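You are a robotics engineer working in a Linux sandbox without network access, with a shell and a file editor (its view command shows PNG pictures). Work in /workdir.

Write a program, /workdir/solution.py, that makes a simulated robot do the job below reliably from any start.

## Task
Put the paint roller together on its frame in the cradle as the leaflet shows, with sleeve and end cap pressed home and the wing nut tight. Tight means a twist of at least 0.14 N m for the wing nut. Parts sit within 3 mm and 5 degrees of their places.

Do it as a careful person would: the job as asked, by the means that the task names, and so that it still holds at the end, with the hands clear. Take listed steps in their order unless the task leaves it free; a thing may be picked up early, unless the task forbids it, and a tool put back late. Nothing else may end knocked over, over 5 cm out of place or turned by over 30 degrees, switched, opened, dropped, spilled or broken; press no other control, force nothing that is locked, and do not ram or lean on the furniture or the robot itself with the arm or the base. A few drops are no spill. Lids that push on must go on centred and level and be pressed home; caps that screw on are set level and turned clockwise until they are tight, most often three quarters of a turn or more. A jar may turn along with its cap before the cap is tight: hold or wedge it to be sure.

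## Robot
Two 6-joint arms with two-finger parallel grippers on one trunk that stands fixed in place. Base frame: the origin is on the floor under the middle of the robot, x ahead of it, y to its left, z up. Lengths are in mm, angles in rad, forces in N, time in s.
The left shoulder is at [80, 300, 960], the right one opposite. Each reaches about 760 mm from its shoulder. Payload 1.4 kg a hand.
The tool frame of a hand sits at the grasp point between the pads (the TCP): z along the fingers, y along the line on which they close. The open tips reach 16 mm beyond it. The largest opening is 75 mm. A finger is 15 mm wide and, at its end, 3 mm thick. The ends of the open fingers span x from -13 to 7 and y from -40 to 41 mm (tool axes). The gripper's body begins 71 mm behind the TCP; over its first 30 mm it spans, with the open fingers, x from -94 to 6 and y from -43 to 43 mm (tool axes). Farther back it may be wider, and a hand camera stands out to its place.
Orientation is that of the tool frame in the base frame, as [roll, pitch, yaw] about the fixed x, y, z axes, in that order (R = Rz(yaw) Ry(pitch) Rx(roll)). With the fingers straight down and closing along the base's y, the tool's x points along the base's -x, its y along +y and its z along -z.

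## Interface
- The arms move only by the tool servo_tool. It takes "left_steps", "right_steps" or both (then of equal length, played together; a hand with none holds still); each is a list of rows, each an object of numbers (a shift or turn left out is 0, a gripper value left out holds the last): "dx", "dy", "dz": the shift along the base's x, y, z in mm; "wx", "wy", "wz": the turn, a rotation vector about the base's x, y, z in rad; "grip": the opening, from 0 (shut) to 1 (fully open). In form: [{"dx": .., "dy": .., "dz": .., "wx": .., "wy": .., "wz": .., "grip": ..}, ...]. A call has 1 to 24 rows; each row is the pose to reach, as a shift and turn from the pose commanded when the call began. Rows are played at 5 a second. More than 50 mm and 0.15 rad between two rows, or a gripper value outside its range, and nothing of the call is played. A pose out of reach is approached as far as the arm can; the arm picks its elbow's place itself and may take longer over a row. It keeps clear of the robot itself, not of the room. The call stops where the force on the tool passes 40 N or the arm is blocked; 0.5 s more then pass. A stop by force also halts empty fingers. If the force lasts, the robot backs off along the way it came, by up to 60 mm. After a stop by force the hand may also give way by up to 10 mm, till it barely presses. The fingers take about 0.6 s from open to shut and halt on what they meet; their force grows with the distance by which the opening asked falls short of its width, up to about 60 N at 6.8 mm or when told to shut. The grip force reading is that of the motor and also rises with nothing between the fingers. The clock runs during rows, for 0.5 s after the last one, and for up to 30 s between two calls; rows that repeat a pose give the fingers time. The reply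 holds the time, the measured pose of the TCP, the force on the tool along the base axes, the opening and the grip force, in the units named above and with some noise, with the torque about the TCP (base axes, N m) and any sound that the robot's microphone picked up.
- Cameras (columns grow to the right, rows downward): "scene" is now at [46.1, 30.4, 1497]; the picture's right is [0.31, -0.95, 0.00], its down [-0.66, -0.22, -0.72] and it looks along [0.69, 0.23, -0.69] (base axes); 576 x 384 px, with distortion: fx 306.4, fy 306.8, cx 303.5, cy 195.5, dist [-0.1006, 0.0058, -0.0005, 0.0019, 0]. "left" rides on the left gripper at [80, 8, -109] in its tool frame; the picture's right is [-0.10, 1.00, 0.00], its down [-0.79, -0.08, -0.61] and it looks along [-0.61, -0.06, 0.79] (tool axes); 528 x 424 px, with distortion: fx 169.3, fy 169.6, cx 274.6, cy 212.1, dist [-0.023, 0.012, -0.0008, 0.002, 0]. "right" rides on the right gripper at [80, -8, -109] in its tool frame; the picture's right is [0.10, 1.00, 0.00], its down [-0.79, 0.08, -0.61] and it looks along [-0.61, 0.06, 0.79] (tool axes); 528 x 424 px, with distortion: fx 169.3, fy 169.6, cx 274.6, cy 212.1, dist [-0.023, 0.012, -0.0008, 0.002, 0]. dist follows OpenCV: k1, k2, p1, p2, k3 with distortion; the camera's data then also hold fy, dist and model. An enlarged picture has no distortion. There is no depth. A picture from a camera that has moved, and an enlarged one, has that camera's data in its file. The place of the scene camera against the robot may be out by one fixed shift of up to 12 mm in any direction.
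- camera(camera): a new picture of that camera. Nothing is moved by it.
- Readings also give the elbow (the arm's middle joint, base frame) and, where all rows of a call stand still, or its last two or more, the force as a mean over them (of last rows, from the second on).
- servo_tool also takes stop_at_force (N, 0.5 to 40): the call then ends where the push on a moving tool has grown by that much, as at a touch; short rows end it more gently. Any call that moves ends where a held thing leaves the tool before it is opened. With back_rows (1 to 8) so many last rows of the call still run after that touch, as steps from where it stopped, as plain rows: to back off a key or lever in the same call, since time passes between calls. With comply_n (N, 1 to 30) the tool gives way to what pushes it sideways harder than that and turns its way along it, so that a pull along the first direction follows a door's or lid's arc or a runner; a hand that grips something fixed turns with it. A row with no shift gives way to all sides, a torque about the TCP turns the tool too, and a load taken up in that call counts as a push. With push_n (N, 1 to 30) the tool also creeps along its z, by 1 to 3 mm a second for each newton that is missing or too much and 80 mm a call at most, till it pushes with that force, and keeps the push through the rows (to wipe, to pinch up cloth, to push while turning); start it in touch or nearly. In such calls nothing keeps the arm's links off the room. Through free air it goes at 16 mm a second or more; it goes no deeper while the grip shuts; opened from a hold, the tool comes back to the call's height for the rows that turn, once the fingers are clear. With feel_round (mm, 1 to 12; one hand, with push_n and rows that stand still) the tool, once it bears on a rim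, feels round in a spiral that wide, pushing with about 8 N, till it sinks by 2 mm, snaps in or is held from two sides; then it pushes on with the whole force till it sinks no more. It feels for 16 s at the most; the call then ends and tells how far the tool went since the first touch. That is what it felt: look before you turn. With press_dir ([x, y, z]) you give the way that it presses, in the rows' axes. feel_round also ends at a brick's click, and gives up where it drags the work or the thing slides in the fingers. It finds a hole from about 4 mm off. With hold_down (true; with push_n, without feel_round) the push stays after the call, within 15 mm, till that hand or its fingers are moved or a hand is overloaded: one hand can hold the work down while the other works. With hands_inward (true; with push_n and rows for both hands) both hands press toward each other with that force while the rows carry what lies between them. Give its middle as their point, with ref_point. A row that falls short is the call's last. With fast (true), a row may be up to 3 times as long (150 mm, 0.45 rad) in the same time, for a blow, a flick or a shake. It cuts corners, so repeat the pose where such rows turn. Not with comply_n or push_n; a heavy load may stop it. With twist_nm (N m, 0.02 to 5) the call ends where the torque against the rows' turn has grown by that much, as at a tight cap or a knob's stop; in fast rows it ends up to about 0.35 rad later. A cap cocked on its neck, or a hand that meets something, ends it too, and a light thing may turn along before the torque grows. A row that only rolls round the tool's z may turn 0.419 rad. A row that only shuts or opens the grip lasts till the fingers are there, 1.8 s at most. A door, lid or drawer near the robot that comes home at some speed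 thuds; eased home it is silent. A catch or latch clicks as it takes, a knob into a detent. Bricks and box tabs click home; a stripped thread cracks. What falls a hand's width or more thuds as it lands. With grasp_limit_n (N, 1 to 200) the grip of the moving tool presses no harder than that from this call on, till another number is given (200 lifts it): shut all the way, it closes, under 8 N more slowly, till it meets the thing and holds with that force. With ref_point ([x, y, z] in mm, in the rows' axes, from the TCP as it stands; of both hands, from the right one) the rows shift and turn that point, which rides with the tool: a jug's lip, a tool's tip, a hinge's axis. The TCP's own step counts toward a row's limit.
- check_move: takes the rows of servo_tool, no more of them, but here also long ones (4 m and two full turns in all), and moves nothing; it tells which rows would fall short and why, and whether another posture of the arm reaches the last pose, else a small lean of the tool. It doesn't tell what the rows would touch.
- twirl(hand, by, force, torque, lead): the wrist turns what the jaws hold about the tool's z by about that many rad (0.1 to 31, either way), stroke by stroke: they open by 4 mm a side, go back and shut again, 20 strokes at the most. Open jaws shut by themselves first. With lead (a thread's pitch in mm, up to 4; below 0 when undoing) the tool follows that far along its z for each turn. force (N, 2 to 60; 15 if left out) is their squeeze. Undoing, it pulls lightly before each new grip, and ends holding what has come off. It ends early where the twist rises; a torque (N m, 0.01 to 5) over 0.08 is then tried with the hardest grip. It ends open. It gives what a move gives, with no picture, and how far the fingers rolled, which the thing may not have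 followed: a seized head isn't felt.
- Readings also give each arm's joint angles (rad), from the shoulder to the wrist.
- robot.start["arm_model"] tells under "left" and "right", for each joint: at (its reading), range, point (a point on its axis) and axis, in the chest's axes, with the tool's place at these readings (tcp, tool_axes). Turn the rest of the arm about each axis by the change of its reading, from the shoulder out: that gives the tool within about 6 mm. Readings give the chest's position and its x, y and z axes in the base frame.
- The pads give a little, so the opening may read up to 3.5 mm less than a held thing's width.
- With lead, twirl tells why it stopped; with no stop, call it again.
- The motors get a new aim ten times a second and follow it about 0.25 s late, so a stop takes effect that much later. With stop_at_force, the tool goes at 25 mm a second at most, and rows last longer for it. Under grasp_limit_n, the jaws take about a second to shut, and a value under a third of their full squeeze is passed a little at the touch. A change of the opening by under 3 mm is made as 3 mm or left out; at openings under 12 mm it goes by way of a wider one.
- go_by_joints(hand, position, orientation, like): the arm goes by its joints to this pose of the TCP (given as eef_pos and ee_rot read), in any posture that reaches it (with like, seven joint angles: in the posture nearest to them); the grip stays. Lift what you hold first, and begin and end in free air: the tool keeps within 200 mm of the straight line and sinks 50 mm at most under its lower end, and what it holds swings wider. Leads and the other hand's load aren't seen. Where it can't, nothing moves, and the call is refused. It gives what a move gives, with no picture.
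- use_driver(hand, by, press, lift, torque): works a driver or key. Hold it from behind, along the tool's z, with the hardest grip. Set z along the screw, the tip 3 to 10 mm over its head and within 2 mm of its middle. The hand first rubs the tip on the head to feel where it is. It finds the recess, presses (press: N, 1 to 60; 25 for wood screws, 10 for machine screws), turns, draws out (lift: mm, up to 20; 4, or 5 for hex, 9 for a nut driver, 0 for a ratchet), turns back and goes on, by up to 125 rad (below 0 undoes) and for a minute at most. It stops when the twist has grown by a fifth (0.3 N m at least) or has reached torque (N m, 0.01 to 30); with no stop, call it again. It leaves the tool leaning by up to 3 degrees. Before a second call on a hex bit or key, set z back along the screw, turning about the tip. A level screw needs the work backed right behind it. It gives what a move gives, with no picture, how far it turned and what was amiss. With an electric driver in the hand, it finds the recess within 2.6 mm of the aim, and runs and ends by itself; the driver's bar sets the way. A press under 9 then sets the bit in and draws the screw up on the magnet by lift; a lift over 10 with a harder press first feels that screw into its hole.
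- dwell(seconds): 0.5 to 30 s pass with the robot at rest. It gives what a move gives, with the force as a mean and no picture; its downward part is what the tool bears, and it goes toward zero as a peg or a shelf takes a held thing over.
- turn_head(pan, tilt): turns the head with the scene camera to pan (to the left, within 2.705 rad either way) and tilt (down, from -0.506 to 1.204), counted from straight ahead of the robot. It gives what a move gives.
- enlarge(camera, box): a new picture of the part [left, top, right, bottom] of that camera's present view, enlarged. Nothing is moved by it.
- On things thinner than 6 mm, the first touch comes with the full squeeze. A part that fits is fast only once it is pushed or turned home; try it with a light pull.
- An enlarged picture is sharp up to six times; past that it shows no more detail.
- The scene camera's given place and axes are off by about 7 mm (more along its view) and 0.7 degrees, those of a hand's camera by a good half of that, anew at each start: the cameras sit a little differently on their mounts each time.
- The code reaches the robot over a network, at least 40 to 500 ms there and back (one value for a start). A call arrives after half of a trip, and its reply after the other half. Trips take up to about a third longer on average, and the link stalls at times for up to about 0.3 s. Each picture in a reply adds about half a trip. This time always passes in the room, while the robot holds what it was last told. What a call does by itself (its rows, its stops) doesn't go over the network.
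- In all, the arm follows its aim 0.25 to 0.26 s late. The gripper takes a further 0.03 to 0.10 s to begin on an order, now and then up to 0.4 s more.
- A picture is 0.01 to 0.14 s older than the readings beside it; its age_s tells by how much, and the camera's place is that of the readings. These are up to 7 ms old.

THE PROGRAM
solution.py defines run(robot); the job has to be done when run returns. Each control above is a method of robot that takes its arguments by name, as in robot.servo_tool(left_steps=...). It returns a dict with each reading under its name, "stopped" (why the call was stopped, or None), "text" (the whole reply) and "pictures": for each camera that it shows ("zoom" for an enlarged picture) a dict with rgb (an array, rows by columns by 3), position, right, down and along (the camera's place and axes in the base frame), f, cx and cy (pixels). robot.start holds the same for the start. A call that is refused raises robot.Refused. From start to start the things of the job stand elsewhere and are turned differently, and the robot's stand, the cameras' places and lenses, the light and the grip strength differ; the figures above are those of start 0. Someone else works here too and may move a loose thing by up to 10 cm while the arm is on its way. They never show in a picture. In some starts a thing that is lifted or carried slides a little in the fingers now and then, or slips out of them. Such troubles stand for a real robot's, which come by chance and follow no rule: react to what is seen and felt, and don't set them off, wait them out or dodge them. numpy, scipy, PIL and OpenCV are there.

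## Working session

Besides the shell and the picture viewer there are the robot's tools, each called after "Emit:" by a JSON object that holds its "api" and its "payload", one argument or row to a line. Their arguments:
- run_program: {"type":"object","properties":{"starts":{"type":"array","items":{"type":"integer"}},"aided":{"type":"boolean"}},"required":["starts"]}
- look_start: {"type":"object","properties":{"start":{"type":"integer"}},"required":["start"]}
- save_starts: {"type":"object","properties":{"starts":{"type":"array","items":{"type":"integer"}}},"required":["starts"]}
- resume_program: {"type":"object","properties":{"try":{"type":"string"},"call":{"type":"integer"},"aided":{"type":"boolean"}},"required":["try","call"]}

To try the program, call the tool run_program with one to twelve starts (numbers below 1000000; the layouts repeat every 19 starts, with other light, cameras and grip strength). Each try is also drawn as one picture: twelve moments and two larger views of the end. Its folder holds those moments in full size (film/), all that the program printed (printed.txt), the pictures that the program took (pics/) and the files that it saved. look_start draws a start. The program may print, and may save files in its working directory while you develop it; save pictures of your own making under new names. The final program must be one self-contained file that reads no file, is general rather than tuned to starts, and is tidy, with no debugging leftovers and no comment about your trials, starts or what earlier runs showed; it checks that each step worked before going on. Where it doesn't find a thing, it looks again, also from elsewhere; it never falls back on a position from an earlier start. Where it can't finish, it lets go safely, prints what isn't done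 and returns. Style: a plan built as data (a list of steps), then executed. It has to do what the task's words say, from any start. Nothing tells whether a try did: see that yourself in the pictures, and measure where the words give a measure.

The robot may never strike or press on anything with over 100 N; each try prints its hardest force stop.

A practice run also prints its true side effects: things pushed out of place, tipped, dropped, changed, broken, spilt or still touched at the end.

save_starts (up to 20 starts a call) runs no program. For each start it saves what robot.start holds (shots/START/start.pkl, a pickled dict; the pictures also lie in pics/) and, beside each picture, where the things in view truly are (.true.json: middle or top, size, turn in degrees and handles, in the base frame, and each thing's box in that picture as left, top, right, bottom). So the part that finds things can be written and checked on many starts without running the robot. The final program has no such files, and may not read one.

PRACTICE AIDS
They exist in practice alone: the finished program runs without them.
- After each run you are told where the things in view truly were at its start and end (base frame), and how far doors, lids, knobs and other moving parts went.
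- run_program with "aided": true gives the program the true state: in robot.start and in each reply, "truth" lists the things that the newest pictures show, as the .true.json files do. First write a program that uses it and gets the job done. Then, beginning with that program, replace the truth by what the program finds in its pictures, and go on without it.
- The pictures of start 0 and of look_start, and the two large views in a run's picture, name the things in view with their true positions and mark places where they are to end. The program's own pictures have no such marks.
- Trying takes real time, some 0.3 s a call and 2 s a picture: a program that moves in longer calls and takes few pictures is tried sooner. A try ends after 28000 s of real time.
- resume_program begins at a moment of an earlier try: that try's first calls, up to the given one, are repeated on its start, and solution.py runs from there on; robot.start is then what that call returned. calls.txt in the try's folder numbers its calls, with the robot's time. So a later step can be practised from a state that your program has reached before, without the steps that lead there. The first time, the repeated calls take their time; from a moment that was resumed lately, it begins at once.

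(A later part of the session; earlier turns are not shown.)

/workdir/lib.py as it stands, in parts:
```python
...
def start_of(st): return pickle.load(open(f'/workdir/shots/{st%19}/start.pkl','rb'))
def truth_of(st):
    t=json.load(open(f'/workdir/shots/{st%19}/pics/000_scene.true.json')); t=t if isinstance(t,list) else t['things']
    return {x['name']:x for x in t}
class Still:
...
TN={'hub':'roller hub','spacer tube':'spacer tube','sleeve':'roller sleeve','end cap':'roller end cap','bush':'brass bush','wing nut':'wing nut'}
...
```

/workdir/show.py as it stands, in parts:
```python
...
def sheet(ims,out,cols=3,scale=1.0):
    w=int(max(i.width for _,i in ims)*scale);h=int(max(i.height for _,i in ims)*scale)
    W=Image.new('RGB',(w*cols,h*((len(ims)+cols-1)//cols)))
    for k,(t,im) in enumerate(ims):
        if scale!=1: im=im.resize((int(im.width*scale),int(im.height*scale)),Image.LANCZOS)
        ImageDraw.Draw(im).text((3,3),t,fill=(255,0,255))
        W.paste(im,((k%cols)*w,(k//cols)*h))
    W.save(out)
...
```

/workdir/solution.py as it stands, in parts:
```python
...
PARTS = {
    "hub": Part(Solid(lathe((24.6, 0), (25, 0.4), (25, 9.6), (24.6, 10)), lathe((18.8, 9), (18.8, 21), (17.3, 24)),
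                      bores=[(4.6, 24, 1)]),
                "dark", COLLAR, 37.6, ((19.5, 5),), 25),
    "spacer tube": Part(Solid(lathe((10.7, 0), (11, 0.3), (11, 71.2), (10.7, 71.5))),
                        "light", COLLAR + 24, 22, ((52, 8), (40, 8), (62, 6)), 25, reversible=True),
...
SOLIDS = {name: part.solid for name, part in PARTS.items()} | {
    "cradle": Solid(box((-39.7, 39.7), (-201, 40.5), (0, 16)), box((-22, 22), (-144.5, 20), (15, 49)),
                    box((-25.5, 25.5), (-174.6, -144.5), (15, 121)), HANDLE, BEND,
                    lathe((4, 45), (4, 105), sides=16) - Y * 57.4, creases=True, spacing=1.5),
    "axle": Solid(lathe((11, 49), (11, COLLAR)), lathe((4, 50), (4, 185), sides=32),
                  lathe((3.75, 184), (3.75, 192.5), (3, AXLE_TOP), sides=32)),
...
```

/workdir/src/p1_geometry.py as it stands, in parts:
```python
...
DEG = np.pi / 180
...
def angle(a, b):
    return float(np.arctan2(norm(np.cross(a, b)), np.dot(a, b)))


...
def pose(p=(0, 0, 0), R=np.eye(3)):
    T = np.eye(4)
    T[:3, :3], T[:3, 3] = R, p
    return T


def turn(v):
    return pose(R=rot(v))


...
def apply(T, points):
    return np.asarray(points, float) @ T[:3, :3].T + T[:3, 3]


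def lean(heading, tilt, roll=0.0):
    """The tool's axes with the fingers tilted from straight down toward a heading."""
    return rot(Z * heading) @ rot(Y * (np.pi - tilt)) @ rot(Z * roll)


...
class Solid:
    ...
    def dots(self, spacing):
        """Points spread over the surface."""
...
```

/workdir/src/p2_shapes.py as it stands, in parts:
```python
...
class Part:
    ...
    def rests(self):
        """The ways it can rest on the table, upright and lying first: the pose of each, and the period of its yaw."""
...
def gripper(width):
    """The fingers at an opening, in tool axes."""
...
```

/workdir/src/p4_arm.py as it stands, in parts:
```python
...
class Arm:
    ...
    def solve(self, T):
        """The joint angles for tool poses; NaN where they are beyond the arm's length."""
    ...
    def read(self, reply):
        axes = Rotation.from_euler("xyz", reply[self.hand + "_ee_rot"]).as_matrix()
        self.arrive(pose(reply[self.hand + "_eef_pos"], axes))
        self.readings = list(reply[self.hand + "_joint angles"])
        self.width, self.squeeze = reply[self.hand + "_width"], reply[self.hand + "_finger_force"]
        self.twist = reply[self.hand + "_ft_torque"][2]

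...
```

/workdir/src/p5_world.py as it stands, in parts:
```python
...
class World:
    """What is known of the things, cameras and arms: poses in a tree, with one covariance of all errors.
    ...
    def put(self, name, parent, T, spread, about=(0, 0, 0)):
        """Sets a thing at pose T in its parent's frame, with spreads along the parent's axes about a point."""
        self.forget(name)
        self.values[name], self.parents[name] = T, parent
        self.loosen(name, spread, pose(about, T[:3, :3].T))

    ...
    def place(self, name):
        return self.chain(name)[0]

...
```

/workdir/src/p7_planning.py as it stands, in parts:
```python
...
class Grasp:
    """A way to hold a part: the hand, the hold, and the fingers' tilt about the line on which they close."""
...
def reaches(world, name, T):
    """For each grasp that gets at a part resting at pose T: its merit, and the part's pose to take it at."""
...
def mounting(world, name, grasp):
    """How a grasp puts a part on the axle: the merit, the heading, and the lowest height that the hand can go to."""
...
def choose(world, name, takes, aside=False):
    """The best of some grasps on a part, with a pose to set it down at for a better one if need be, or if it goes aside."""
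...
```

```bash
cd /workdir && cat dev.py build.py t13.py show.py lib.py
```

```text
import pickle, time, traceback, sys
np.set_printoptions(precision=2, suppress=True, linewidth=170)
NOTES=[]
def note(*a):
    NOTES.append(f'[{len(REC.log)+REC.base} t{REC.clock:.0f}] '+' '.join(f'{x:.2f}' if isinstance(x,float) else str(x) for x in a))
class Recorder:
    def __init__(s, robot): s.r=robot; s.start=robot.start; s.Refused=robot.Refused; s.log=[]; s.tag=''; s.clock=0; s.truth={}; s.base=0; s.states={}
    def __getattr__(s, name):
        f=getattr(s.r,name)
        def call(**k):
            try: r=f(**k)
            except s.Refused as e: note('REFUSED',name,e); raise
            s.clock=r.get('clock',s.clock)
            for t in r.get('truth',[]) or []: s.truth[t['name']]=t
            e=dict(r,name=name,args=k,tag=s.tag,n=len(s.log)+1+s.base,fits=[],pictures=r.get('pictures',{}) if name in('camera','enlarge') else {})
            if name=='servo_tool': e['aim']={h:a.aim for h,a in W.arms.items()}
            s.log.append(e)
            if r.get('stopped'): note('STOP',r['stopped'])
            snd=[l for l in r.get('text','').splitlines() if any(w in l.lower() for w in('sound','click','thud','crack'))]
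            if snd: note('SOUND',snd)
            return r
        return call
def state(w):
    return dict(cov=w.cov.astype(np.float64),values=dict(w.values),parents=dict(w.parents),mounts=w.mounts,table=w.table,extra={k:v for k,v in vars(w).items() if k not in('cov','values','parents','mounts','table','robot','arms','lenses','blocks')},
      arms={h:{k:(v.copy() if hasattr(v,'copy') else v) for k,v in vars(a).items() if k!='robot'} for h,a in w.arms.items()},lenses={c:dict(size=l.size,f=l.f,c=l.c,dist=l.dist) for c,l in w.lenses.items()})
def restore(robot,s):
    w=World.__new__(World); w.robot=robot; w.blocks={n:slice(6*i,6*i+6) for i,n in enumerate(World.NAMES)}; w.arms={}; w.lenses={}
    for k in('cov','values','parents','mounts','table'): setattr(w,k,s[k])
    vars(w).update(s['extra'])
    if len(w.cov)<6*len(World.NAMES): w.cov=np.pad(w.cov,(0,6*len(World.NAMES)-len(w.cov)))
    for h,d in s['arms'].items(): a=w.arms[h]=Arm.__new__(Arm); vars(a).update(dict(dict(astray=False),**d),robot=robot)
    for c,d in s['lenses'].items(): l=w.lenses[c]=Picture.__new__(Picture); vars(l).update(d)
    return w
_init=World.__init__
def _i(s,r):
    global W; W=s; _init(s,r)
World.__init__=_i
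_match=World.match
def _m(s,pic,name,g):
    f=_match(s,pic,name,g)
    if f is not None and len(f.outline)>=15 and f.merit>-9:
        gg,ss=f.outline.edges(2); e=[e for e in REC.log if any(p['rgb'] is pic.rgb for p in e['pictures'].values())]
        if e: e[-1]['fits'].append(dict(name=name,support=f.support,merit=f.merit,px=f.outline.pixels.astype(np.float32),good=(np.abs(gg)<1)&(ss>.4),nudge=f.nudge,T=f.outline.T))
    return f
World.match=_m
_see=World.see
def _s(s,pic,name,*a,**k):
    r=_see(s,pic,name,*a,**k)
    if r is False and (name=='stack' or s.parents.get(name)!='axle' and name!='axle'): note('  unseen',name,pic.camera)
    return r
World.see=_s
def _short(x):
    if isinstance(x,Grasp): return f'{x.hand[0]}/{x.station}/{x.tilt/DEG:.0f}'
    if isinstance(x,(tuple,list)): return '('+','.join(map(_short,x))+')'
    if isinstance(x,np.ndarray): return 'T'+str(x[:3,3].round()) if x.shape==(4,4) else str(x.round(2))
    return f'{x:.2f}' if isinstance(x,float) else str(x)
def _trace(n,keep):
    f=globals()[n]
    @functools.wraps(f)
    def g(w,*a,**k):
        old=REC.tag
        if keep: REC.tag=n+' '+' '.join(x for x in a[:1] if isinstance(x,str)); REC.states[len(REC.log)+REC.base,n]=pickle.dumps((state(w),[(x.hand,x.station,x.depth,x.tilt,'G') if isinstance(x,Grasp) else x for x in a])); note('>',n,_short(a))
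        try: r=f(w,*a,**k)
        except Trouble as e:
            if not hasattr(e,'said'): e.said=1; note('TROUBLE',e)
            raise
        finally: REC.tag=old
        if n=='look_at_work': T=w.between('axle',a[1])[0]; note('   at',T[:3,3],'lean',T[:2,2]/DEG,'w',w.arms[a[0][0]].width if a[0][0] in HANDS else '')
        elif n=='stroke': e=[e for e in REC.log if e['name']=='servo_tool'][-2]; note(f'   stroke {a[2]/DEG:.0f}>{a[3]/DEG:.0f} F{a[4]} tz {r[0]} turned {r[1]/DEG:.0f} h {r[2]:.1f} w',e[a[0]+'_width'],'yaw',round(yaw_of(w.values[NUT])/DEG%180))
        elif n=='measure' and REC.tag.startswith('tighten') and r is not None: pass
        elif n=='pick': note('   held',offset(inv(a[1].tool),w.values[a[0]])*[1,1,1,57,57,57],'w',w.arms[a[1].hand].width)
        elif r is not None and n!='survey': note('   ',n,'=',_short(r))
        return r
    globals()[n]=g; return f,g
_map=dict([_trace(n,True) for n in 'get_ready calibrate mount survey pick set_down thread leave press seat tighten inspect recover search'.split() if n in globals()]+[_trace(n,False) for n in 'choose measure look_at_work stroke swivel'.split() if n in globals()])
PLAN=[(_map.get(s[0],s[0]),*s[1:]) for s in PLAN]
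_run=run
def run(robot):
    global REC,W
    REC=Recorder(robot); t0=time.time()
    try:
        if 'SAVED' in globals():
            import base64,zlib
            S=pickle.loads(zlib.decompress(base64.b64decode(SAVED))); key=min(S,key=lambda k:norm(S[k][0]-np.r_[robot.start['left_eef_pos'],robot.start['right_eef_pos']]))
            st,args=pickle.loads(S[key][1]); W=restore(REC,st); REC.base=key[1]
            args=[Grasp(*x[:4]) if isinstance(x,tuple) and x[-1:]==('G',) else x for x in args]
            if 'resumed' in globals(): resumed(W,*args)
            else: execute(W,PLAN[[(s[0].__name__,*s[1:2]) for s in PLAN].index((key[2],*args[:1])):])
        else: _run(REC)
    except Exception: print(''.join(traceback.format_exc().splitlines(True)[-5:])); note(traceback.format_exc())
    finally:
        pickle.dump(dict(start=dict(robot.start),log=REC.log,states=REC.states),open('log.pkl','wb')); open('notes.txt','w').write('\n'.join(NOTES)+'\n')
        print('calls',len(REC.log),'pics',sum(bool(e['pictures']) for e in REC.log),'clock',REC.clock,'real',round(time.time()-t0))
"""python3 build.py final | dev [extra files] [run_dir:call:step ...] -> solution.py"""
import sys,glob,pickle,zlib,base64,numpy as np
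s=''.join(open(p).read() for p in sorted(glob.glob('src/p*.py')))
if sys.argv[1]!='final':
    S={}
    for a in sys.argv[2:]:
        if ':' not in a: s+='\n\n'+open(a).read()+'\n'; continue
        r,n,step=a.split(':'); D=pickle.load(open(f'runs/{r}/log.pkl','rb')); e=[e for e in D['log'] if e['n']<=int(n) and 'left_eef_pos' in e][-1]
        S[r,int(n),step]=(np.r_[e['left_eef_pos'],e['right_eef_pos']],D['states'][int(n),step])
    if S: s+='\nSAVED=%r\n'%base64.b64encode(zlib.compress(pickle.dumps(S)))
    s+='\n'+open('dev.py').read()
open('solution.py','w').write(s); compile(s,'solution.py','exec'); print(len(s.splitlines()),'lines')
exec(open('lib.py').read())
LEAF={0:(86,81),1:(73,56),3:(110,13),4:(107,-71),5:(141,23),6:(114,31),7:(146,-95),8:(120,25),10:(155,22),12:(143,-34),13:(154,56),14:(154,-59)}
def true_world(st):
    w=World(Still(start_of(st))); tr=truth_of(st); c=np.array(tr['roller frame']['centre'])+[0,100,0]; c[2]=740
    w.put('cradle',None,pose(c),np.zeros(6)); w.put('axle','cradle',np.eye(4),np.zeros(6)); w.table=c[:2]+[[-247,-410],[375,492]]
    w.put('leaflet',None,pose(c+[*LEAF.get(st,(140,0)),0]),np.zeros(6))
    for n,p in PARTS.items():
        t=tr[TN[n]]; T=p.rests()[1 if t['tilt']>45 else 0][0]; T=turn(Z*(t['yaw']-90)*DEG)@T; mid=apply(T,Z*p.height/2)
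        w.put(n,None,pose(np.r_[(t['centre']-mid)[:2],740])@T,np.zeros(6))
    for h,y in (('left',1),('right',-1)): w.arms[h].q=w.arms[h].solve(pose((230,y*320,1010),lean(0,20*DEG)))
    return w
if __name__=='__main__':
  for st in eval(sys.argv[1]):
    w=true_world(st); print(st,w.place('axle')[:2,3],end=': ')
    for n,p in PARTS.items():
        t0=time.time()
        try:
            g,P,S=choose(w,n); m=mounting(w,n,g,p.width+14); T=P@g.tool
            print(f"{n[:4]} {g.hand[0]} {g.station:.0f} b{g.tilt/DEG:.0f} m{reaches(w,n,w.place(n))[g][0]:.2f}",f"+{m[0]:.2f} drop{m[2]-p.seat:.0f}" if S is None else f'STAGE {angle(S[:3,2],Z)/DEG:.0f}',f'{time.time()-t0:.0f}s',end=' | ',flush=True)
        except Trouble as e: print(n,'FAIL',end=' | ')
        w.put(n,'axle',pose(Z*p.seat),np.zeros(6))
    print()
"""show.py 'runs/012_*' 'tagregex or n1-n2,n3' out cols scale [slice]"""
import sys,pickle,re,glob
from PIL import Image, ImageDraw
def sheet(ims,out,cols=3,scale=1.0):
    w=int(max(i.width for _,i in ims)*scale);h=int(max(i.height for _,i in ims)*scale)
    W=Image.new('RGB',(w*cols,h*((len(ims)+cols-1)//cols)))
    for k,(t,im) in enumerate(ims):
        if scale!=1: im=im.resize((int(im.width*scale),int(im.height*scale)),Image.LANCZOS)
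        ImageDraw.Draw(im).text((3,3),t,fill=(255,0,255))
        W.paste(im,((k%cols)*w,(k//cols)*h))
    W.save(out)
def load(r):
    L=pickle.load(open(r+'/log.pkl','rb')); return L['log'] if isinstance(L,dict) else L
def drawn(r,e,marks=True):
    im=Image.fromarray(list(e['pictures'].values())[0]['rgb']); d=ImageDraw.Draw(im); t=f"{r.split('start')[-1]}: {e['n']} {e['tag']} {e['args']['camera']}"
    for f in e.get('fits',[]):
        t+=f"\n{f['name']} {f['support']:.2f} {f['merit']:.2f}"
        for (u,v),g in zip(f['px'],f['good']):
            if marks: d.rectangle([u-.5,v-.5,u+.5,v+.5],fill=(0,255,0) if g else (255,0,0))
    return t,im
if __name__=='__main__':
    sel=sys.argv[2]
    ok=(lambda e:any(int(p.split('-')[0])<=e['n']<=int(p.split('-')[-1]) for p in sel.split(','))) if sel[0].isdigit() else (lambda e:re.fullmatch(sel,e['tag']+' '+e['args']['camera']))
    a=sys.argv[6] if len(sys.argv)>6 else ':'
    ims=[drawn(r,e,len(sys.argv)<8) for r in sorted(glob.glob(sys.argv[1])) for e in eval('L[%s]'%a,dict(L=[e for e in load(r) if e['pictures'] and ok(e)]))]
    sheet(ims,sys.argv[3],int(sys.argv[4]),float(sys.argv[5]))
import glob as _g
for _p in sorted(_g.glob('/workdir/src/p*.py')): exec(compile(open(_p).read(),_p,'exec'))
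import pickle,sys,json,time
from PIL import Image, ImageDraw
from show import sheet
np.set_printoptions(precision=2,suppress=True,linewidth=170)
def start_of(st): return pickle.load(open(f'/workdir/shots/{st%19}/start.pkl','rb'))
def truth_of(st):
    t=json.load(open(f'/workdir/shots/{st%19}/pics/000_scene.true.json')); t=t if isinstance(t,list) else t['things']
    return {x['name']:x for x in t}
class Still:
    def __init__(s,start): s.start=start
from show import load
TN={'hub':'roller hub','spacer tube':'spacer tube','sleeve':'roller sleeve','end cap':'roller end cap','bush':'brass bush','wing nut':'wing nut'}
def drawfit(fit,txt=''):
    o=fit.outline; im=Image.fromarray(o.picture.rgb); d=ImageDraw.Draw(im)
    if len(o):
        g,s=o.edges(2)
        for (u,v),gg,ss in zip(o.pixels,g,s): d.rectangle([u-.4,v-.4,u+.4,v+.4],fill=(0,255,0) if abs(gg)<1 and ss>.4 else (255,0,0))
    d.text((3,15),f'{fit.name} {fit.support:.2f} m {fit.merit:.2f} {txt}',fill=(255,0,255)); return im
def picof(e):
    cam=e['args']['camera']; return Picture(cam,e['pictures']['zoom' if e['name']=='enlarge' else cam])
```

View /workdir/start0/pics/000_scene.png

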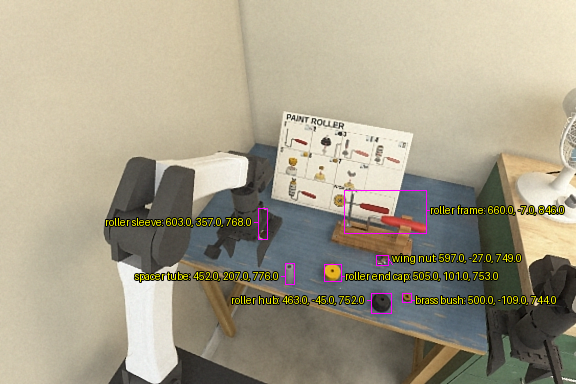

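```bash
cd /workdir && ls runs && nproc && free -g && cat runs/021_start4/notes.txt | head -80; diff old/src_0610/p7_planning.py src/p7_planning.py | head -150
```

```text
002_start2
003_start2
004_start2
005_start2
006_start16
006_start2
007_start16
007_start17
007_start2
008_start16
008_start17
008_start18
008_start2
009_start0
009_start1
009_start12
009_start3
009_start4
009_start5
010_start0
010_start1
010_start10
010_start12
010_start13
010_start14
010_start3
010_start4
010_start5
010_start6
010_start7
010_start8
011_start1
011_start13
011_start14
012_start2
012_start4
012_start8
013_start8
014_start8
015_start8
016_start1
016_start17
016_start2
016_start3
016_start4
016_start7
016_start8
017_start4
018_start8
019_start4
020_start8
021_start4
022_start8
023_start8
2
               total        used        free      shared  buff/cache   available
Mem:               3           0           3           0           0           3
Swap:              0           0           0
[341 t0] > leave (wing nut)
[344 t529]    nut True [  0.05  -0.04 192.86] lean [0.32 0.38] yaw 40.15
[344 t529] left 70.00 -90.00 55.00
[349 t543]    nut True [ -0.06   0.23 192.63] lean [-0.7  -0.62] yaw 45.14
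[351 t546]   unseen bush left
[351 t546]    nut True [ -0.12  -0.01 193.78] lean [0.6  0.86] yaw 44.53
[352 t548] 0 shut 50.80 F 10 0.00
[354 t556]    arc 45.14 -62.50 err [ 7.44 -1.37  1.62 -0.6   0.99 -0.48] w 38.90 F [-2.7 -1.1 -1. ] [0.05, -0.08, 0.07]
[356 t557]   unseen sleeve left
[356 t557]   unseen end cap left
[356 t557]   unseen bush left
[356 t557]   unseen wing nut left
[356 t557]    nut False [ -0.05   0.03 193.72] lean [0.69 0.93] yaw 44.60
[356 t557]    turned -0.07 of 107.64 total -0.07
[357 t563]    arc -62.50 44.60 err [ 0.51  1.74 -0.96  0.52  0.32  0.08] w 61.90 F [-3.   3.5 -1. ] [-0.07, -0.01, -0.04]
[358 t564] 1 shut 50.00 F 10 0.00
[360 t572]    arc 44.60 -62.50 err [13.1   5.19 -4.67 -2.32  2.3  -1.03] w 20.50 F [-3.4  1.2 -0.3] [0.05, -0.05, 0.1]
[362 t573]   unseen sleeve left
[362 t573]   unseen end cap left
[362 t573]   unseen bush left
[362 t573]   unseen wing nut left
[362 t573]    nut False [ -0.05   0.04 193.72] lean [0.69 0.93] yaw 44.60
[362 t573]    turned -0.00 of 107.10 total -0.07
[363 t579]    arc -62.50 44.60 err [ 0.45  1.18 -1.25  0.45  0.47 -0.01] w 61.90 F [-2.8  3.4 -0.1] [-0.05, 0.0, -0.03]
[364 t580] 2 shut 52.90 F 10 0.00
[366 t588]    arc 44.60 -62.50 err [ 22.55   6.84 -16.66  -3.44   3.83  -4.11] w 4.00 F [-9.1  6.9  0.3] [0.29, -0.04, 0.14]
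[368 t590]   unseen sleeve left
[368 t590]   unseen end cap left
[368 t590]   unseen bush left
[368 t590]   unseen wing nut left
[368 t590]    nut False [ -0.05   0.04 193.71] lean [0.69 0.94] yaw 44.60
[368 t590]    turned 0.00 of 107.10 total -0.07
[369 t596]    arc -62.50 44.60 err [-0.68  0.24 -0.57  0.33  0.32 -0.09] w 62.30 F [-2.7  2.4 -0.7] [-0.05, 0.02, -0.05]
[370 t597] 3 shut 47.90 F 10 0.10
[372 t604]    arc 44.60 -62.50 err [ 2.2   2.78 -3.01 -1.03  0.39 -0.86] w 38.90 F [-4.8  1.  -0.3] [-0.03, 0.02, 0.09]
[374 t606]   unseen axle left
[374 t606]   unseen sleeve left
[374 t606]    nut True [  0.21  -0.05 192.  ] lean [-0.41 -0.88] yaw 107.08
[374 t606]    turned 117.52 of 107.10 total 117.45
[375 t611]    arc -62.50 17.08 err [ 0.56  0.71 -1.1   0.34  0.06 -0.27] w 61.60 F [-1.8  1.6  0.7] [-0.03, -0.04, -0.03]
[376 t612] 4 shut 45.70 F 10 0.00
[377 t618]    arc 17.08 -62.50 err [ 8.99 -0.04  0.9  -0.78  1.06 -0.3 ] w 17.60 F [-3.1 -1.8 -1.1] [0.05, -0.12, 0.11]
[379 t619]    nut True [ -0.24  -0.37 191.6 ] lean [-0.54  0.88] yaw 51.34
[379 t619]    turned 55.74 of 79.58 total 173.19
[380 t626]    arc -62.50 51.34 err [-1.06  1.41 -2.03  0.2   0.4   0.12] w 61.90 F [-3.4  4.  -1.1] [-0.03, 0.02, -0.06]
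[381 t628] 5 shut 38.90 F 10 10.80
[383 t635]    arc 51.34 -62.50 err [-2.09 -2.21  2.32 -0.13 -0.25  0.72] w 38.90 F [-3.5 -1.9  0.4] [0.06, -0.03, 0.06]
[385 t636]    nut True [ -0.23   0.14 191.12] lean [-0.37 -0.43] yaw 114.99
[385 t636]    turned 116.34 of 113.84 total 289.53
[386 t642]    arc -62.50 24.99 err [ 0.78  0.6   0.11  0.3  -0.13 -0.08] w 61.90 F [-2.   0.9 -0.3] [0.02, -0.03, -0.01]
[387 t643] 6 shut 46.10 F 10 0.00
[388 t648]    arc 24.99 -62.50 err [ 8.17  0.6  -0.72 -0.84  1.34 -0.51] w 17.60 F [-3.3 -1.6 -0.3] [-0.01, -0.14, 0.1]
[390 t650]    nut True [ -0.1   -0.24 190.53] lean [0.12 0.27] yaw 51.97
[390 t650]    turned 63.02 of 87.49 total 352.56
[391 t656]    arc -62.50 51.97 err [ 0.6   1.33 -0.04  0.14  0.36  0.19] w 62.60 F [-3.1  4.6  0.1] [-0.02, 0.0, 0.0]
[392 t658] 7 shut 44.60 F 10 0.00
[394 t666]    arc 51.97 -62.50 err [-1.56 -2.23  3.12 -0.19  0.04  0.04] w 38.90 F [-1.6 -3.5 -0.9] [-0.08, 0.15, 0.07]
[396 t667]   unseen bush left
[396 t667]    nut True [  0.09  -0.08 190.06] lean [ 0.17 -0.81] yaw 117.91
[396 t667]    turned 114.06 of 114.47 total 466.62
[397 t673]    arc -62.50 27.91 err [-0.01  1.07 -0.46  0.13  0.17 -0.06] w 61.90 F [-3.3  1.   0.3] [-0.04, -0.04, -0.03]
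[398 t674] 8 shut 45.70 F 10 0.10
[400 t680]    arc 27.91 -62.50 err [ 4.35  0.43 -1.11 -0.73  0.88 -0.24] w 20.90 F [-3.44 -0.76 -0.77] [0.03, -0.08, 0.07]
[402 t682]    nut True [ -0.15  -0.13 190.02] lean [-0.14  0.46] yaw 57.80
[402 t682]    turned 60.11 of 90.41 total 526.73
[403 t685]    arc -62.50 -32.20 err [ 5.93  0.24  0.87  0.17  0.49 -0.35] w 62.60 F [ 3.3  0.4 -1. ] [0.02, 0.04, -0.03]
[405 t688] 9 shut 44.60 F 10 0.10
[406 t691]    arc -32.20 -62.50 err [-2.05 -0.65 -0.67 -0.47 -0.04  0.32] w 17.30 F [-4.  -1.   0.6] [-0.05, -0.05, 0.05]
[408 t692]    nut True [ -0.11  -0.06 189.93] lean [0.23 0.55] yaw 51.02
[408 t692]    turned 6.78 of 30.30 total 533.51
[409 t699]    arc -62.50 51.02 err [-1.71 -0.57 -0.94  0.26  0.5  -0.23] w 61.60 F [-3.1  3.   0. ] [-0.07, 0.03, -0.03]
[410 t700] 10 shut 42.80 F 10 0.60
[412 t708]    arc 51.02 -62.50 err [ 1.25 -2.5   1.77 -0.22  0.29 -0.24] w 38.90 F [-1.3 -3.2  0.2] [0.03, 0.1, 0.08]
[414 t709]    nut True [ -0.13  -0.01 189.54] lean [-0.12 -0.32] yaw 118.28
[414 t709]    turned 112.74 of 113.52 total 646.25
[415 t715]    arc -62.50 28.28 err [-0.03  1.55 -1.05  0.2   0.02 -0.1 ] w 61.90 F [-2.6  1.1  0.1] [-0.01, 0.02, -0.05]
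[416 t716] 11 shut 51.50 F 10 0.10
[418 t722]    arc 28.28 -62.50 err [ 6.32 -0.65  0.5  -0.43  1.16 -0.4 ] w 17.30 F [-2.98 -1.05  0.08] [0.01, -0.04, 0.06]
[420 t724]    nut True [ -0.14  -0.12 189.26] lean [-0.02  0.24] yaw 49.55
[420 t724]    turned 68.73 of 90.78 total 714.98
6a7
> SPAN = PARTS[NUT].holds[0].opening               # of the fingers while they swing round the wing nut
76c77
<     """A way to hold a part: the pads' height on its axis, their depth, and the fingers' tilt against it."""
---
>     """A way to hold a part: the hand, the hold, and the fingers' tilt about the line on which they close."""
79,80c80
<     station: float
<     depth: float
---
>     hold: Hold
83c83
<     @property
---
>     @functools.cached_property
86,91c86,88
<         return pose(Z * self.station, lean(0, self.tilt)) @ pose((0.45 * self.depth - 2.85, 0, self.depth - 16))
< 
< 
< def opening(name):
<     return min(2 * PARTS[name].radius + 22, Arm.OPENING)
< 
---
>         hold = self.hold
>         pads = pose((0, hold.side, hold.station), rot(X * hold.roll) @ lean(0, self.tilt))
>         return pads @ pose((0.45 * hold.depth - 2.85, 0, hold.depth - 16))
93,94c90,93
< def grasps(name):
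<     return [Grasp(hand, *hold, tilt) for hand in HANDS for hold in PARTS[name].holds for tilt in TILTS]
---
>     @property
>     def before(self):
>         """The tool's pose in the part's frame, before the fingers come in along its axis."""
>         return pose(Z * self.hold.entry) @ self.tool
107,108c106,107
<     for hand, arm in world.arms.items():
<         options = [grasp for grasp in grasps(name) if grasp.hand == hand]
---
>     for (hand, arm), hold in itertools.product(world.arms.items(), PARTS[name].holds):
>         options = [Grasp(hand, hold, tilt) for tilt in TILTS if abs(tilt) < 61 * DEG or not hold.side]
110,112c109,113
<         low, high = world.joints(hand, tools), world.joints(hand, pose(Z * HOVER) @ tools)
<         leeway = np.minimum(arm.leeway(low), arm.leeway(high))
<         floor = np.vstack([PALM.corners, gripper(opening(name)).corners + Z * -3])
---
>         outside = places[:, None] @ np.array([grasp.before for grasp in options])
>         qs = np.array([world.joints(hand, tools)]
>                       + [world.joints(hand, pose(Z * height) @ outside) for height in HOVER * np.array([0.1, 0.3, 0.65, 1])])
>         leeway = np.minimum(arm.leeway(qs).min(0), arm.leeway(world.joints(hand, pose(Z * HOVER) @ tools)))
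>         floor = np.vstack([PALM.corners, gripper(hold.opening).corners + Z * -3])
117,125c118,126
<             gaps = clearance(world, hand, low[a, b], opening(name), (name, other(hand)))
<             a, b, gaps = a[gaps > 4], b[gaps > 4], gaps[gaps > 4]
<             for share in (0.3, 0.65, 1) * (len(a) > 0):
<                 qs = low[a, b] + share * (high - low)[a, b]
<                 gaps = np.minimum(gaps, clearance(world, hand, qs, opening(name), (name, other(hand))))
<             merits = np.minimum(leeway[a, b], 0.2) + np.minimum(gaps, 14) / 40 - 0.03 * np.abs(low[a, b, 4:]).sum(1)
<             merits -= 0.3 * np.abs(tools[a, b, 2, 1])
<             for place, k, merit, gap in zip(places[a], b, merits, gaps):
<                 if gap > 4 and merit > found.get(options[k], (-np.inf,))[0]:
---
>             gaps = np.full(len(a), np.inf)
>             for q in qs:
>                 if len(a):
>                     gaps = np.minimum(gaps, clearance(world, hand, q[a, b], hold.opening, (name, other(hand))))
>                     a, b, gaps = a[gaps > 3], b[gaps > 3], gaps[gaps > 3]
>             merits = np.minimum(leeway[a, b], 0.2) + np.minimum(gaps, 14) / 40 - 0.03 * np.abs(qs[0, a, b, 4:]).sum(1)
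>             merits -= 0.3 * np.abs(tools[a, b, 2, 1]) * (not hold.side) + 0.2 * (not hold.plain)
>             for place, k, merit in zip(places[a], b, merits):
>                 if merit > found.get(options[k], (-np.inf,))[0]:
130c131
< def mounting(world, name, grasp, width):
---
> def mounting(world, name, grasp):
131a133,134
>     if not grasp.hold.plain or not 20 * DEG < grasp.tilt < 120 * DEG:
>         return None
140c143
<         gaps = clearance(world, grasp.hand, qs[i], width, (name, *HANDS))
---
>         gaps = clearance(world, grasp.hand, qs[i], part.width + 14, (name, *HANDS))
144c147
<             merit = merits[i] - 0.004 * (low - part.seat)
---
>             merit = merits[i] - 0.004 * (low - part.seat) - 0.05 * part.holds.index(grasp.hold)
178c181
<             free = free[clearance(world, hand, qs[free], opening(NUT), ("axle", *PARTS, *HANDS)) > 15]
---
>             free = free[clearance(world, hand, qs[free], SPAN, ("axle", *PARTS, *HANDS)) > 15]
202,215c205,207
< def choose(world, name):
<     """The grasp to take a part with, the part's pose for it, and a pose to set it down at first, if need be."""
<     def fitness(grasp):
<         way = mounting(world, name, grasp, PARTS[name].width + 14) if 20 * DEG < grasp.tilt < 120 * DEG else None
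<         return -np.inf if way is None else way[0] - 0.05 * PARTS[name].holds.index((grasp.station, grasp.depth))
< 
<     def best(options):
<         return max([(merit + fitness(grasp), grasp) for grasp, (merit, _) in options.items()],
<                    key=lambda option: option[0], default=(-np.inf, None))
< 
<     fitness = functools.cache(fitness)
<     takes = reaches(world, name, world.place(name))
<     merit, grasp = best(takes)
<     plans = [(merit, grasp, None)]
---
> def stagings(world, name):
>     """Open places to set a part down, the best first: for each, what reaches() gives."""
>     part = PARTS[name]
217c209
<         for rest, period in PARTS[name].rests()[:2]:
---
>         for rest, period in part.rests()[:2]:
219,220d210
<                 if max(plan[0] for plan in plans) > 0.45 or not takes:
<                     break
222,226c212,232
<                 onward = best(puts)[0]
<                 for grasp in puts.keys() & takes.keys():
<                     merit = min(puts[grasp][0], takes[grasp][0]) + 0.15
<                     plans.append((min(merit, onward - 0.1) if onward > -np.inf else merit - 1, grasp, puts[grasp][1]))
<     merit, grasp, stage = max(plans, key=lambda plan: plan[0])
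---
>                 rolls = period and not part.winged
>                 yield {grasp: (merit - 0.15 * bool(rolls), place) for grasp, (merit, place) in puts.items()
>                        if not grasp.hold.side or place[2, 2] > 0.9}
> 
> 
> def choose(world, name, takes, aside=False):
>     """The best of some grasps on a part, with a pose to set it down at for a better one if need be, or if it goes aside."""
>     @functools.cache
>     def fitness(grasp):
>         way = mounting(world, name, grasp)
>         return -np.inf if way is None else way[0]
> 
>     plans = [] if aside else [(merit + fitness(grasp), grasp, None) for grasp, (merit, _) in takes.items()]
>     enough = min(0.45, max([merit for merit, _ in takes.values()], default=-np.inf) + 0.1)
>     places = stagings(world, name)
>     while max([plan[0] for plan in plans], default=-np.inf) < enough and (puts := next(places, None)) is not None:
>         onward = max([merit + fitness(grasp) for grasp, (merit, _) in puts.items()], default=-np.inf)
>         for grasp in puts.keys() & takes.keys():
>             merit = min(puts[grasp][0], takes[grasp][0]) + 0.15
>             plans.append((min(merit, onward) - 0.05 if onward > -np.inf else merit - 1, grasp, puts[grasp][1]))
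>     merit, grasp, stage = max(plans, key=lambda plan: plan[0], default=(-np.inf, None, None))
229c235
<     return grasp, takes[grasp][1], stage
---
>     return grasp, stage
```

```bash
cd /workdir && cat > t16.py <<'E'
exec(open('lib.py').read())
for h in PARTS['sleeve'].holds[3:4]:
  for t in range(-60,61,10):
    g=Grasp('left',h,t*DEG); out=[]
    for w in (h.opening,h.width):
        p=apply(g.tool,gripper(w).dots(1)); r=np.hypot(p[:,0],p[:,1]); m=(p[:,2]<100)&(p[:,2]>0)
        inner=m&(np.abs(p[:,1])<23.5)
        out.append((r[inner].max().round(1),p[inner,2].min().round(1),p[inner,0].min().round(1),p[inner,0].max().round(1)))
    print(t,out)
E
python3 t16.py
cat > t13.py <<'E'
exec(open('lib.py').read())
LEAF={0:(86,81),1:(73,56),3:(110,13),4:(107,-71),5:(141,23),6:(114,31),7:(146,-95),8:(120,25),10:(155,22),12:(143,-34),13:(154,56),14:(154,-59)}
def true_world(st):
    w=World(Still(start_of(st))); tr=truth_of(st); c=np.array(tr['roller frame']['centre'])+[0,100,0]; c[2]=740
    w.put('cradle',None,pose(c),np.zeros(6)); w.put('axle','cradle',np.eye(4),np.zeros(6)); w.table=c[:2]+[[-247,-410],[375,492]]
    w.put('leaflet',None,pose(c+[*LEAF.get(st,(140,0)),0]),np.zeros(6))
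    for n,p in PARTS.items():
        t=tr[TN[n]]; T=p.rests()[1 if t['tilt']>45 else 0][0]; T=turn(Z*(t['yaw']-90)*DEG)@T; mid=apply(T,Z*p.height/2)
        w.put(n,None,pose(np.r_[(t['centre']-mid)[:2],740])@T,np.zeros(6))
    for h,y in (('left',1),('right',-1)): w.arms[h].q=w.arms[h].solve(pose((230,y*320,1010),lean(0,20*DEG)))
    return w
def sh(n,g): return f"{n[:4]} {g.hand[0]}{PARTS[n].holds.index(g.hold)} b{g.tilt/DEG:.0f}"
if __name__=='__main__':
  for st in eval(sys.argv[1]):
    w=true_world(st); print(st,w.place('axle')[:2,3],end=': ')
    for n,p in PARTS.items():
        t0=time.time()
        try:
            tk=reaches(w,n,w.place(n)); g,S=choose(w,n,tk); m=mounting(w,n,g)
            print(f"{sh(n,g)} m{tk[g][0]:.2f}",f"+{m[0]:.2f} drop{m[2]-p.seat:.0f}" if S is None else f'STAGE {angle(S[:3,2],Z)/DEG:.0f}',f'{time.time()-t0:.0f}s',end=' | ',flush=True)
        except Trouble as e: print(n,'FAIL',end=' | ')
        w.put(n,'axle',pose(Z*p.seat),np.zeros(6))
    print()
E
time python3 t13.py 'range(19)'
```

```text
-60 [(np.float64(114.8), np.float64(52.8), np.float64(-8.3), np.float64(113.7)), (np.float64(115.9), np.float64(52.8), np.float64(-8.3), np.float64(113.7))]
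-50 [(np.float64(117.7), np.float64(69.5), np.float64(-8.5), np.float64(116.6)), (np.float64(118.8), np.float64(69.5), np.float64(-8.5), np.float64(116.6))]
-40 [(np.float64(112.3), np.float64(84.1), np.float64(-8.6), np.float64(111.2)), (np.float64(113.6), np.float64(84.1), np.float64(-8.6), np.float64(111.2))]
-30 [(np.float64(49.8), np.float64(84.2), np.float64(-8.3), np.float64(49.5)), (np.float64(52.6), np.float64(84.2), np.float64(-8.3), np.float64(49.5))]
-20 [(np.float64(32.4), np.float64(84.6), np.float64(-7.8), np.float64(31.6)), (np.float64(36.8), np.float64(84.6), np.float64(-7.8), np.float64(31.6))]
-10 [(np.float64(24.1), np.float64(85.2), np.float64(-7.1), np.float64(22.9)), (np.float64(29.8), np.float64(85.2), np.float64(-7.1), np.float64(22.9))]
0 [(np.float64(19.3), np.float64(86.0), np.float64(-6.2), np.float64(17.2)), (np.float64(26.3), np.float64(86.0), np.float64(-6.2), np.float64(17.2))]
10 [(np.float64(16.7), np.float64(85.0), np.float64(-7.5), np.float64(14.2)), (np.float64(24.5), np.float64(85.0), np.float64(-7.5), np.float64(14.2))]
20 [(np.float64(14.6), np.float64(84.3), np.float64(-9.4), np.float64(11.5)), (np.float64(23.1), np.float64(84.3), np.float64(-9.4), np.float64(11.5))]
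30 [(np.float64(14.6), np.float64(83.7), np.float64(-11.5), np.float64(9.7)), (np.float64(23.0), np.float64(83.7), np.float64(-11.5), np.float64(9.7))]
40 [(np.float64(17.0), np.float64(83.5), np.float64(-14.5), np.float64(8.1)), (np.float64(24.5), np.float64(83.5), np.float64(-14.5), np.float64(8.1))]
50 [(np.float64(20.8), np.float64(83.4), np.float64(-18.7), np.float64(7.9)), (np.float64(27.4), np.float64(83.4), np.float64(-18.7), np.float64(7.9))]
60 [(np.float64(26.9), np.float64(83.7), np.float64(-25.6), np.float64(7.8)), (np.float64(32.2), np.float64(83.7), np.float64(-25.6), np.float64(7.8))]
0 [660.  93.]: hub l0 b50 m0.52 +0.20 drop0 0s | spac l0 b55 m0.55 +0.20 drop0 1s | slee l0 b140 m0.51 STAGE 180 2s | end  l0 b50 m0.55 +0.19 drop3 0s | bush r0 b-40 m0.30 STAGE 90 7s | wing l3 b-45 m0.18 STAGE 90 8s | 
1 [610.  93.]: hub l0 b45 m0.55 +0.20 drop0 1s | spac l0 b45 m0.55 +0.20 drop0 1s | slee l0 b90 m0.54 +0.20 drop0 1s | end  l0 b50 m0.50 +0.19 drop3 0s | bush l0 b40 m0.36 +0.19 drop3 1s | wing r0 b90 m0.40 +0.20 drop0 1s | 
2 [560.  -7.]: hub l0 b45 m0.55 +0.20 drop0 1s | spac l0 b45 m0.54 +0.20 drop0 1s | slee l0 b90 m0.53 +0.20 drop0 1s | end  r0 b40 m0.55 +0.19 drop3 0s | bush r0 b40 m0.36 +0.19 drop3 0s | wing r0 b90 m0.40 +0.20 drop0 1s | 
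3 [610.  93.]: hub l0 b45 m0.52 +0.20 drop0 1s | spac l0 b45 m0.55 +0.20 drop0 1s | slee l2 b-40 m0.54 STAGE 0 2s | end  l0 b40 m0.55 +0.19 drop3 0s | bush l0 b40 m0.36 +0.19 drop3 1s | wing r0 b65 m0.25 +0.20 drop0 0s | 
4 [560. 143.]: hub l0 b35 m0.54 +0.19 drop0 0s | spac l0 b35 m0.55 +0.19 drop0 2s | slee l0 b80 m0.51 +0.19 drop0 2s | end  l0 b30 m0.55 +0.18 drop3 0s | bush l0 b30 m0.37 +0.18 drop3 1s | wing r0 b90 m0.39 +0.20 drop0 1s | 
5 [610. -57.]: hub l0 b5 m0.55 STAGE 0 0s | spac r0 b50 m0.55 +0.20 drop0 1s | slee l3 b60 m0.29 STAGE 0 22s | end  r0 b45 m0.55 +0.18 drop3 0s | bush r0 b45 m0.36 +0.18 drop3 0s | wing r0 b100 m0.38 +0.14 drop0 0s | 
6 [560.  43.]: hub l0 b35 m0.53 +0.19 drop0 0s | spac r0 b50 m0.55 +0.20 drop0 2s | slee l0 b85 m0.53 +0.19 drop0 1s | end  r0 b45 m0.55 +0.19 drop3 1s | bush l0 b35 m0.36 +0.18 drop3 0s | wing l1 b-90 m0.41 STAGE 90 2s | 
7 [610.  43.]: hub l0 b45 m0.42 +0.20 drop0 0s | spac l0 b50 m0.55 +0.20 drop0 1s | slee l0 b90 m0.50 +0.20 drop0 1s | end  l0 b45 m0.55 +0.19 drop3 0s | bush l0 b45 m0.36 +0.19 drop3 1s | wing r0 b100 m0.36 +0.19 drop0 0s | 
8 [560.  -7.]: hub l0 b45 m0.55 +0.20 drop0 1s | spac r0 b45 m0.55 +0.20 drop0 4s | slee l0 b90 m0.52 +0.20 drop0 2s | end  l0 b50 m0.54 +0.18 drop3 0s | bush r0 b40 m0.36 +0.19 drop3 1s | wing r0 b90 m0.37 +0.20 drop0 1s | 
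9 [610. 143.]: hub l0 b45 m0.50 +0.20 drop0 0s | spac l0 b45 m0.55 +0.20 drop0 2s | slee l0 b85 m0.51 +0.20 drop0 2s | end  l0 b40 m0.55 +0.19 drop3 1s | bush l0 b40 m0.36 +0.19 drop3 0s | wing r0 b-70 m0.36 STAGE 90 3s | 
10 [610. 143.]: hub l0 b45 m0.55 +0.20 drop0 0s | spac l0 b45 m0.55 +0.20 drop0 3s | slee l0 b60 m0.26 +0.20 drop0 1s | end  l0 b40 m0.55 +0.19 drop3 0s | bush l0 b40 m0.36 +0.19 drop3 1s | wing l1 b-90 m0.41 STAGE 90 2s | 
11 [610.  93.]: hub l0 b45 m0.55 +0.20 drop0 0s | spac l0 b45 m0.55 +0.20 drop0 1s | slee l0 b90 m0.51 +0.20 drop0 1s | end  l0 b40 m0.55 +0.19 drop3 0s | bush l0 b40 m0.36 +0.19 drop3 1s | wing r0 b65 m0.21 +0.20 drop0 0s | 
12 [510.  93.]: hub l0 b25 m0.55 +0.20 drop0 1s | spac l0 b30 m0.55 +0.20 drop0 3s | slee l0 b80 m0.51 +0.20 drop0 2s | end  r0 b45 m0.55 +0.18 drop3 1s | bush FAIL | wing l0 b90 m0.41 +0.20 drop0 0s | 
13 [510. -57.]: hub r0 b25 m0.55 +0.20 drop0 1s | spac l0 b45 m0.55 +0.20 drop0 1s | slee l0 b85 m0.54 +0.20 drop0 1s | end  l0 b40 m0.55 +0.18 drop3 1s | bush r0 b30 m0.37 +0.18 drop3 1s | wing r3 b-65 m0.18 STAGE 90 6s | 
14 [560.  43.]: hub l0 b35 m0.55 +0.19 drop0 1s | spac r2 b40 m0.31 STAGE 0 3s | slee l2 b-50 m0.51 STAGE 0 4s | end  l0 b35 m0.55 +0.18 drop3 0s | bush r0 b45 m0.36 +0.19 drop3 0s | wing nut FAIL | 
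15 [610. -57.]: hub r0 b50 m0.31 +0.20 drop0 0s | spac r0 b50 m0.55 +0.20 drop0 2s | slee l0 b90 m0.51 +0.20 drop0 1s | end  r0 b45 m0.55 +0.18 drop3 1s | bush r0 b45 m0.36 +0.18 drop3 1s | wing l1 b-60 m0.34 STAGE 90 7s | 
16 [560.  -7.]: hub l0 b45 m0.55 +0.20 drop0 0s | spac r0 b45 m0.55 +0.20 drop0 4s | slee l2 b-40 m0.52 STAGE 0 3s | end  r0 b40 m0.55 +0.19 drop3 0s | bush r0 b40 m0.36 +0.19 drop3 1s | wing r0 b-80 m0.35 STAGE 90 4s | 
17 [560.  -7.]: hub l0 b45 m0.55 +0.20 drop0 1s | spac l0 b45 m0.55 +0.20 drop0 3s | slee l0 b90 m0.54 +0.20 drop0 1s | end  r0 b40 m0.55 +0.19 drop3 0s | bush r0 b40 m0.36 +0.19 drop3 1s | wing r0 b125 m0.35 STAGE 90 1s | 
18 [560.  -7.]: hub l0 b45 m0.55 +0.20 drop0 1s | spac l0 b45 m0.55 +0.20 drop0 0s | slee l0 b90 m0.51 +0.20 drop0 2s | end  r0 b40 m0.55 +0.19 drop3 0s | bush r0 b40 m0.36 +0.19 drop3 0s | wing r1 b-100 m0.35 STAGE 90 8s | 
real	2m47.308s
user	3m41.023s
sys	0m1.386s
```

```bash
cd /workdir && cat > t17.py <<'E'
exec(open('t13.py').read().split("if __name__")[0])
ims=[]
for st in eval(sys.argv[1]):
    w=true_world(st); im=Image.new('RGB',(900,620),'white'); d=ImageDraw.Draw(im); c=w.place('axle')[:3,3]
    P=lambda p:(490-(p[1]-c[1]),375-(p[0]-c[0]))
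    for n in SOLIDS:
        for pc in SOLIDS[n].pieces:
            q=apply(w.place(n),pc); h=ConvexHull(q[:,:2]+np.random.rand(len(q),2)*1e-3); d.polygon([P(q[i]) for i in h.vertices],outline='black')
    for s in (300,-300): d.line([P((0,s)),P((2000,s))],fill='red')
    d.text((20,20),f'{st} axle {c}',fill='blue'); ims.append((str(st),im))
    print(st,{n:w.place(n)[:2,3].round().tolist() for n in PARTS})
sheet(ims,'v/m1.png',2,0.8)
E
python3 t17.py '[5,12,14,0,13,11]'
```

```text
5 {'hub': [542.0, 243.0], 'spacer tube': [555.0, 123.0], 'sleeve': [678.0, -81.0], 'end cap': [478.0, -168.0], 'bush': [493.0, -376.0], 'wing nut': [498.0, -294.0]}
12 {'hub': [543.0, 191.0], 'spacer tube': [405.0, -122.0], 'sleeve': [346.0, 280.0], 'end cap': [379.0, 57.0], 'bush': [584.0, 55.0], 'wing nut': [348.0, 135.0]}
14 {'hub': [389.0, 49.0], 'spacer tube': [642.0, -48.0], 'sleeve': [582.0, 196.0], 'end cap': [494.0, 254.0], 'bush': [438.0, -251.0], 'wing nut': [498.0, 23.0]}
0 {'hub': [463.0, -45.0], 'spacer tube': [452.0, 207.0], 'sleeve': [564.0, 326.0], 'end cap': [505.0, 101.0], 'bush': [500.0, -109.0], 'wing nut': [592.0, -36.0]}
13 {'hub': [324.0, -154.0], 'spacer tube': [589.0, 93.0], 'sleeve': [510.0, 235.0], 'end cap': [343.0, -35.0], 'bush': [413.0, -57.0], 'wing nut': [458.0, -395.0]}
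11 {'hub': [445.0, 103.0], 'spacer tube': [577.0, 375.0], 'sleeve': [570.0, 307.0], 'end cap': [439.0, -41.0], 'bush': [524.0, 163.0], 'wing nut': [529.0, -57.0]}
```

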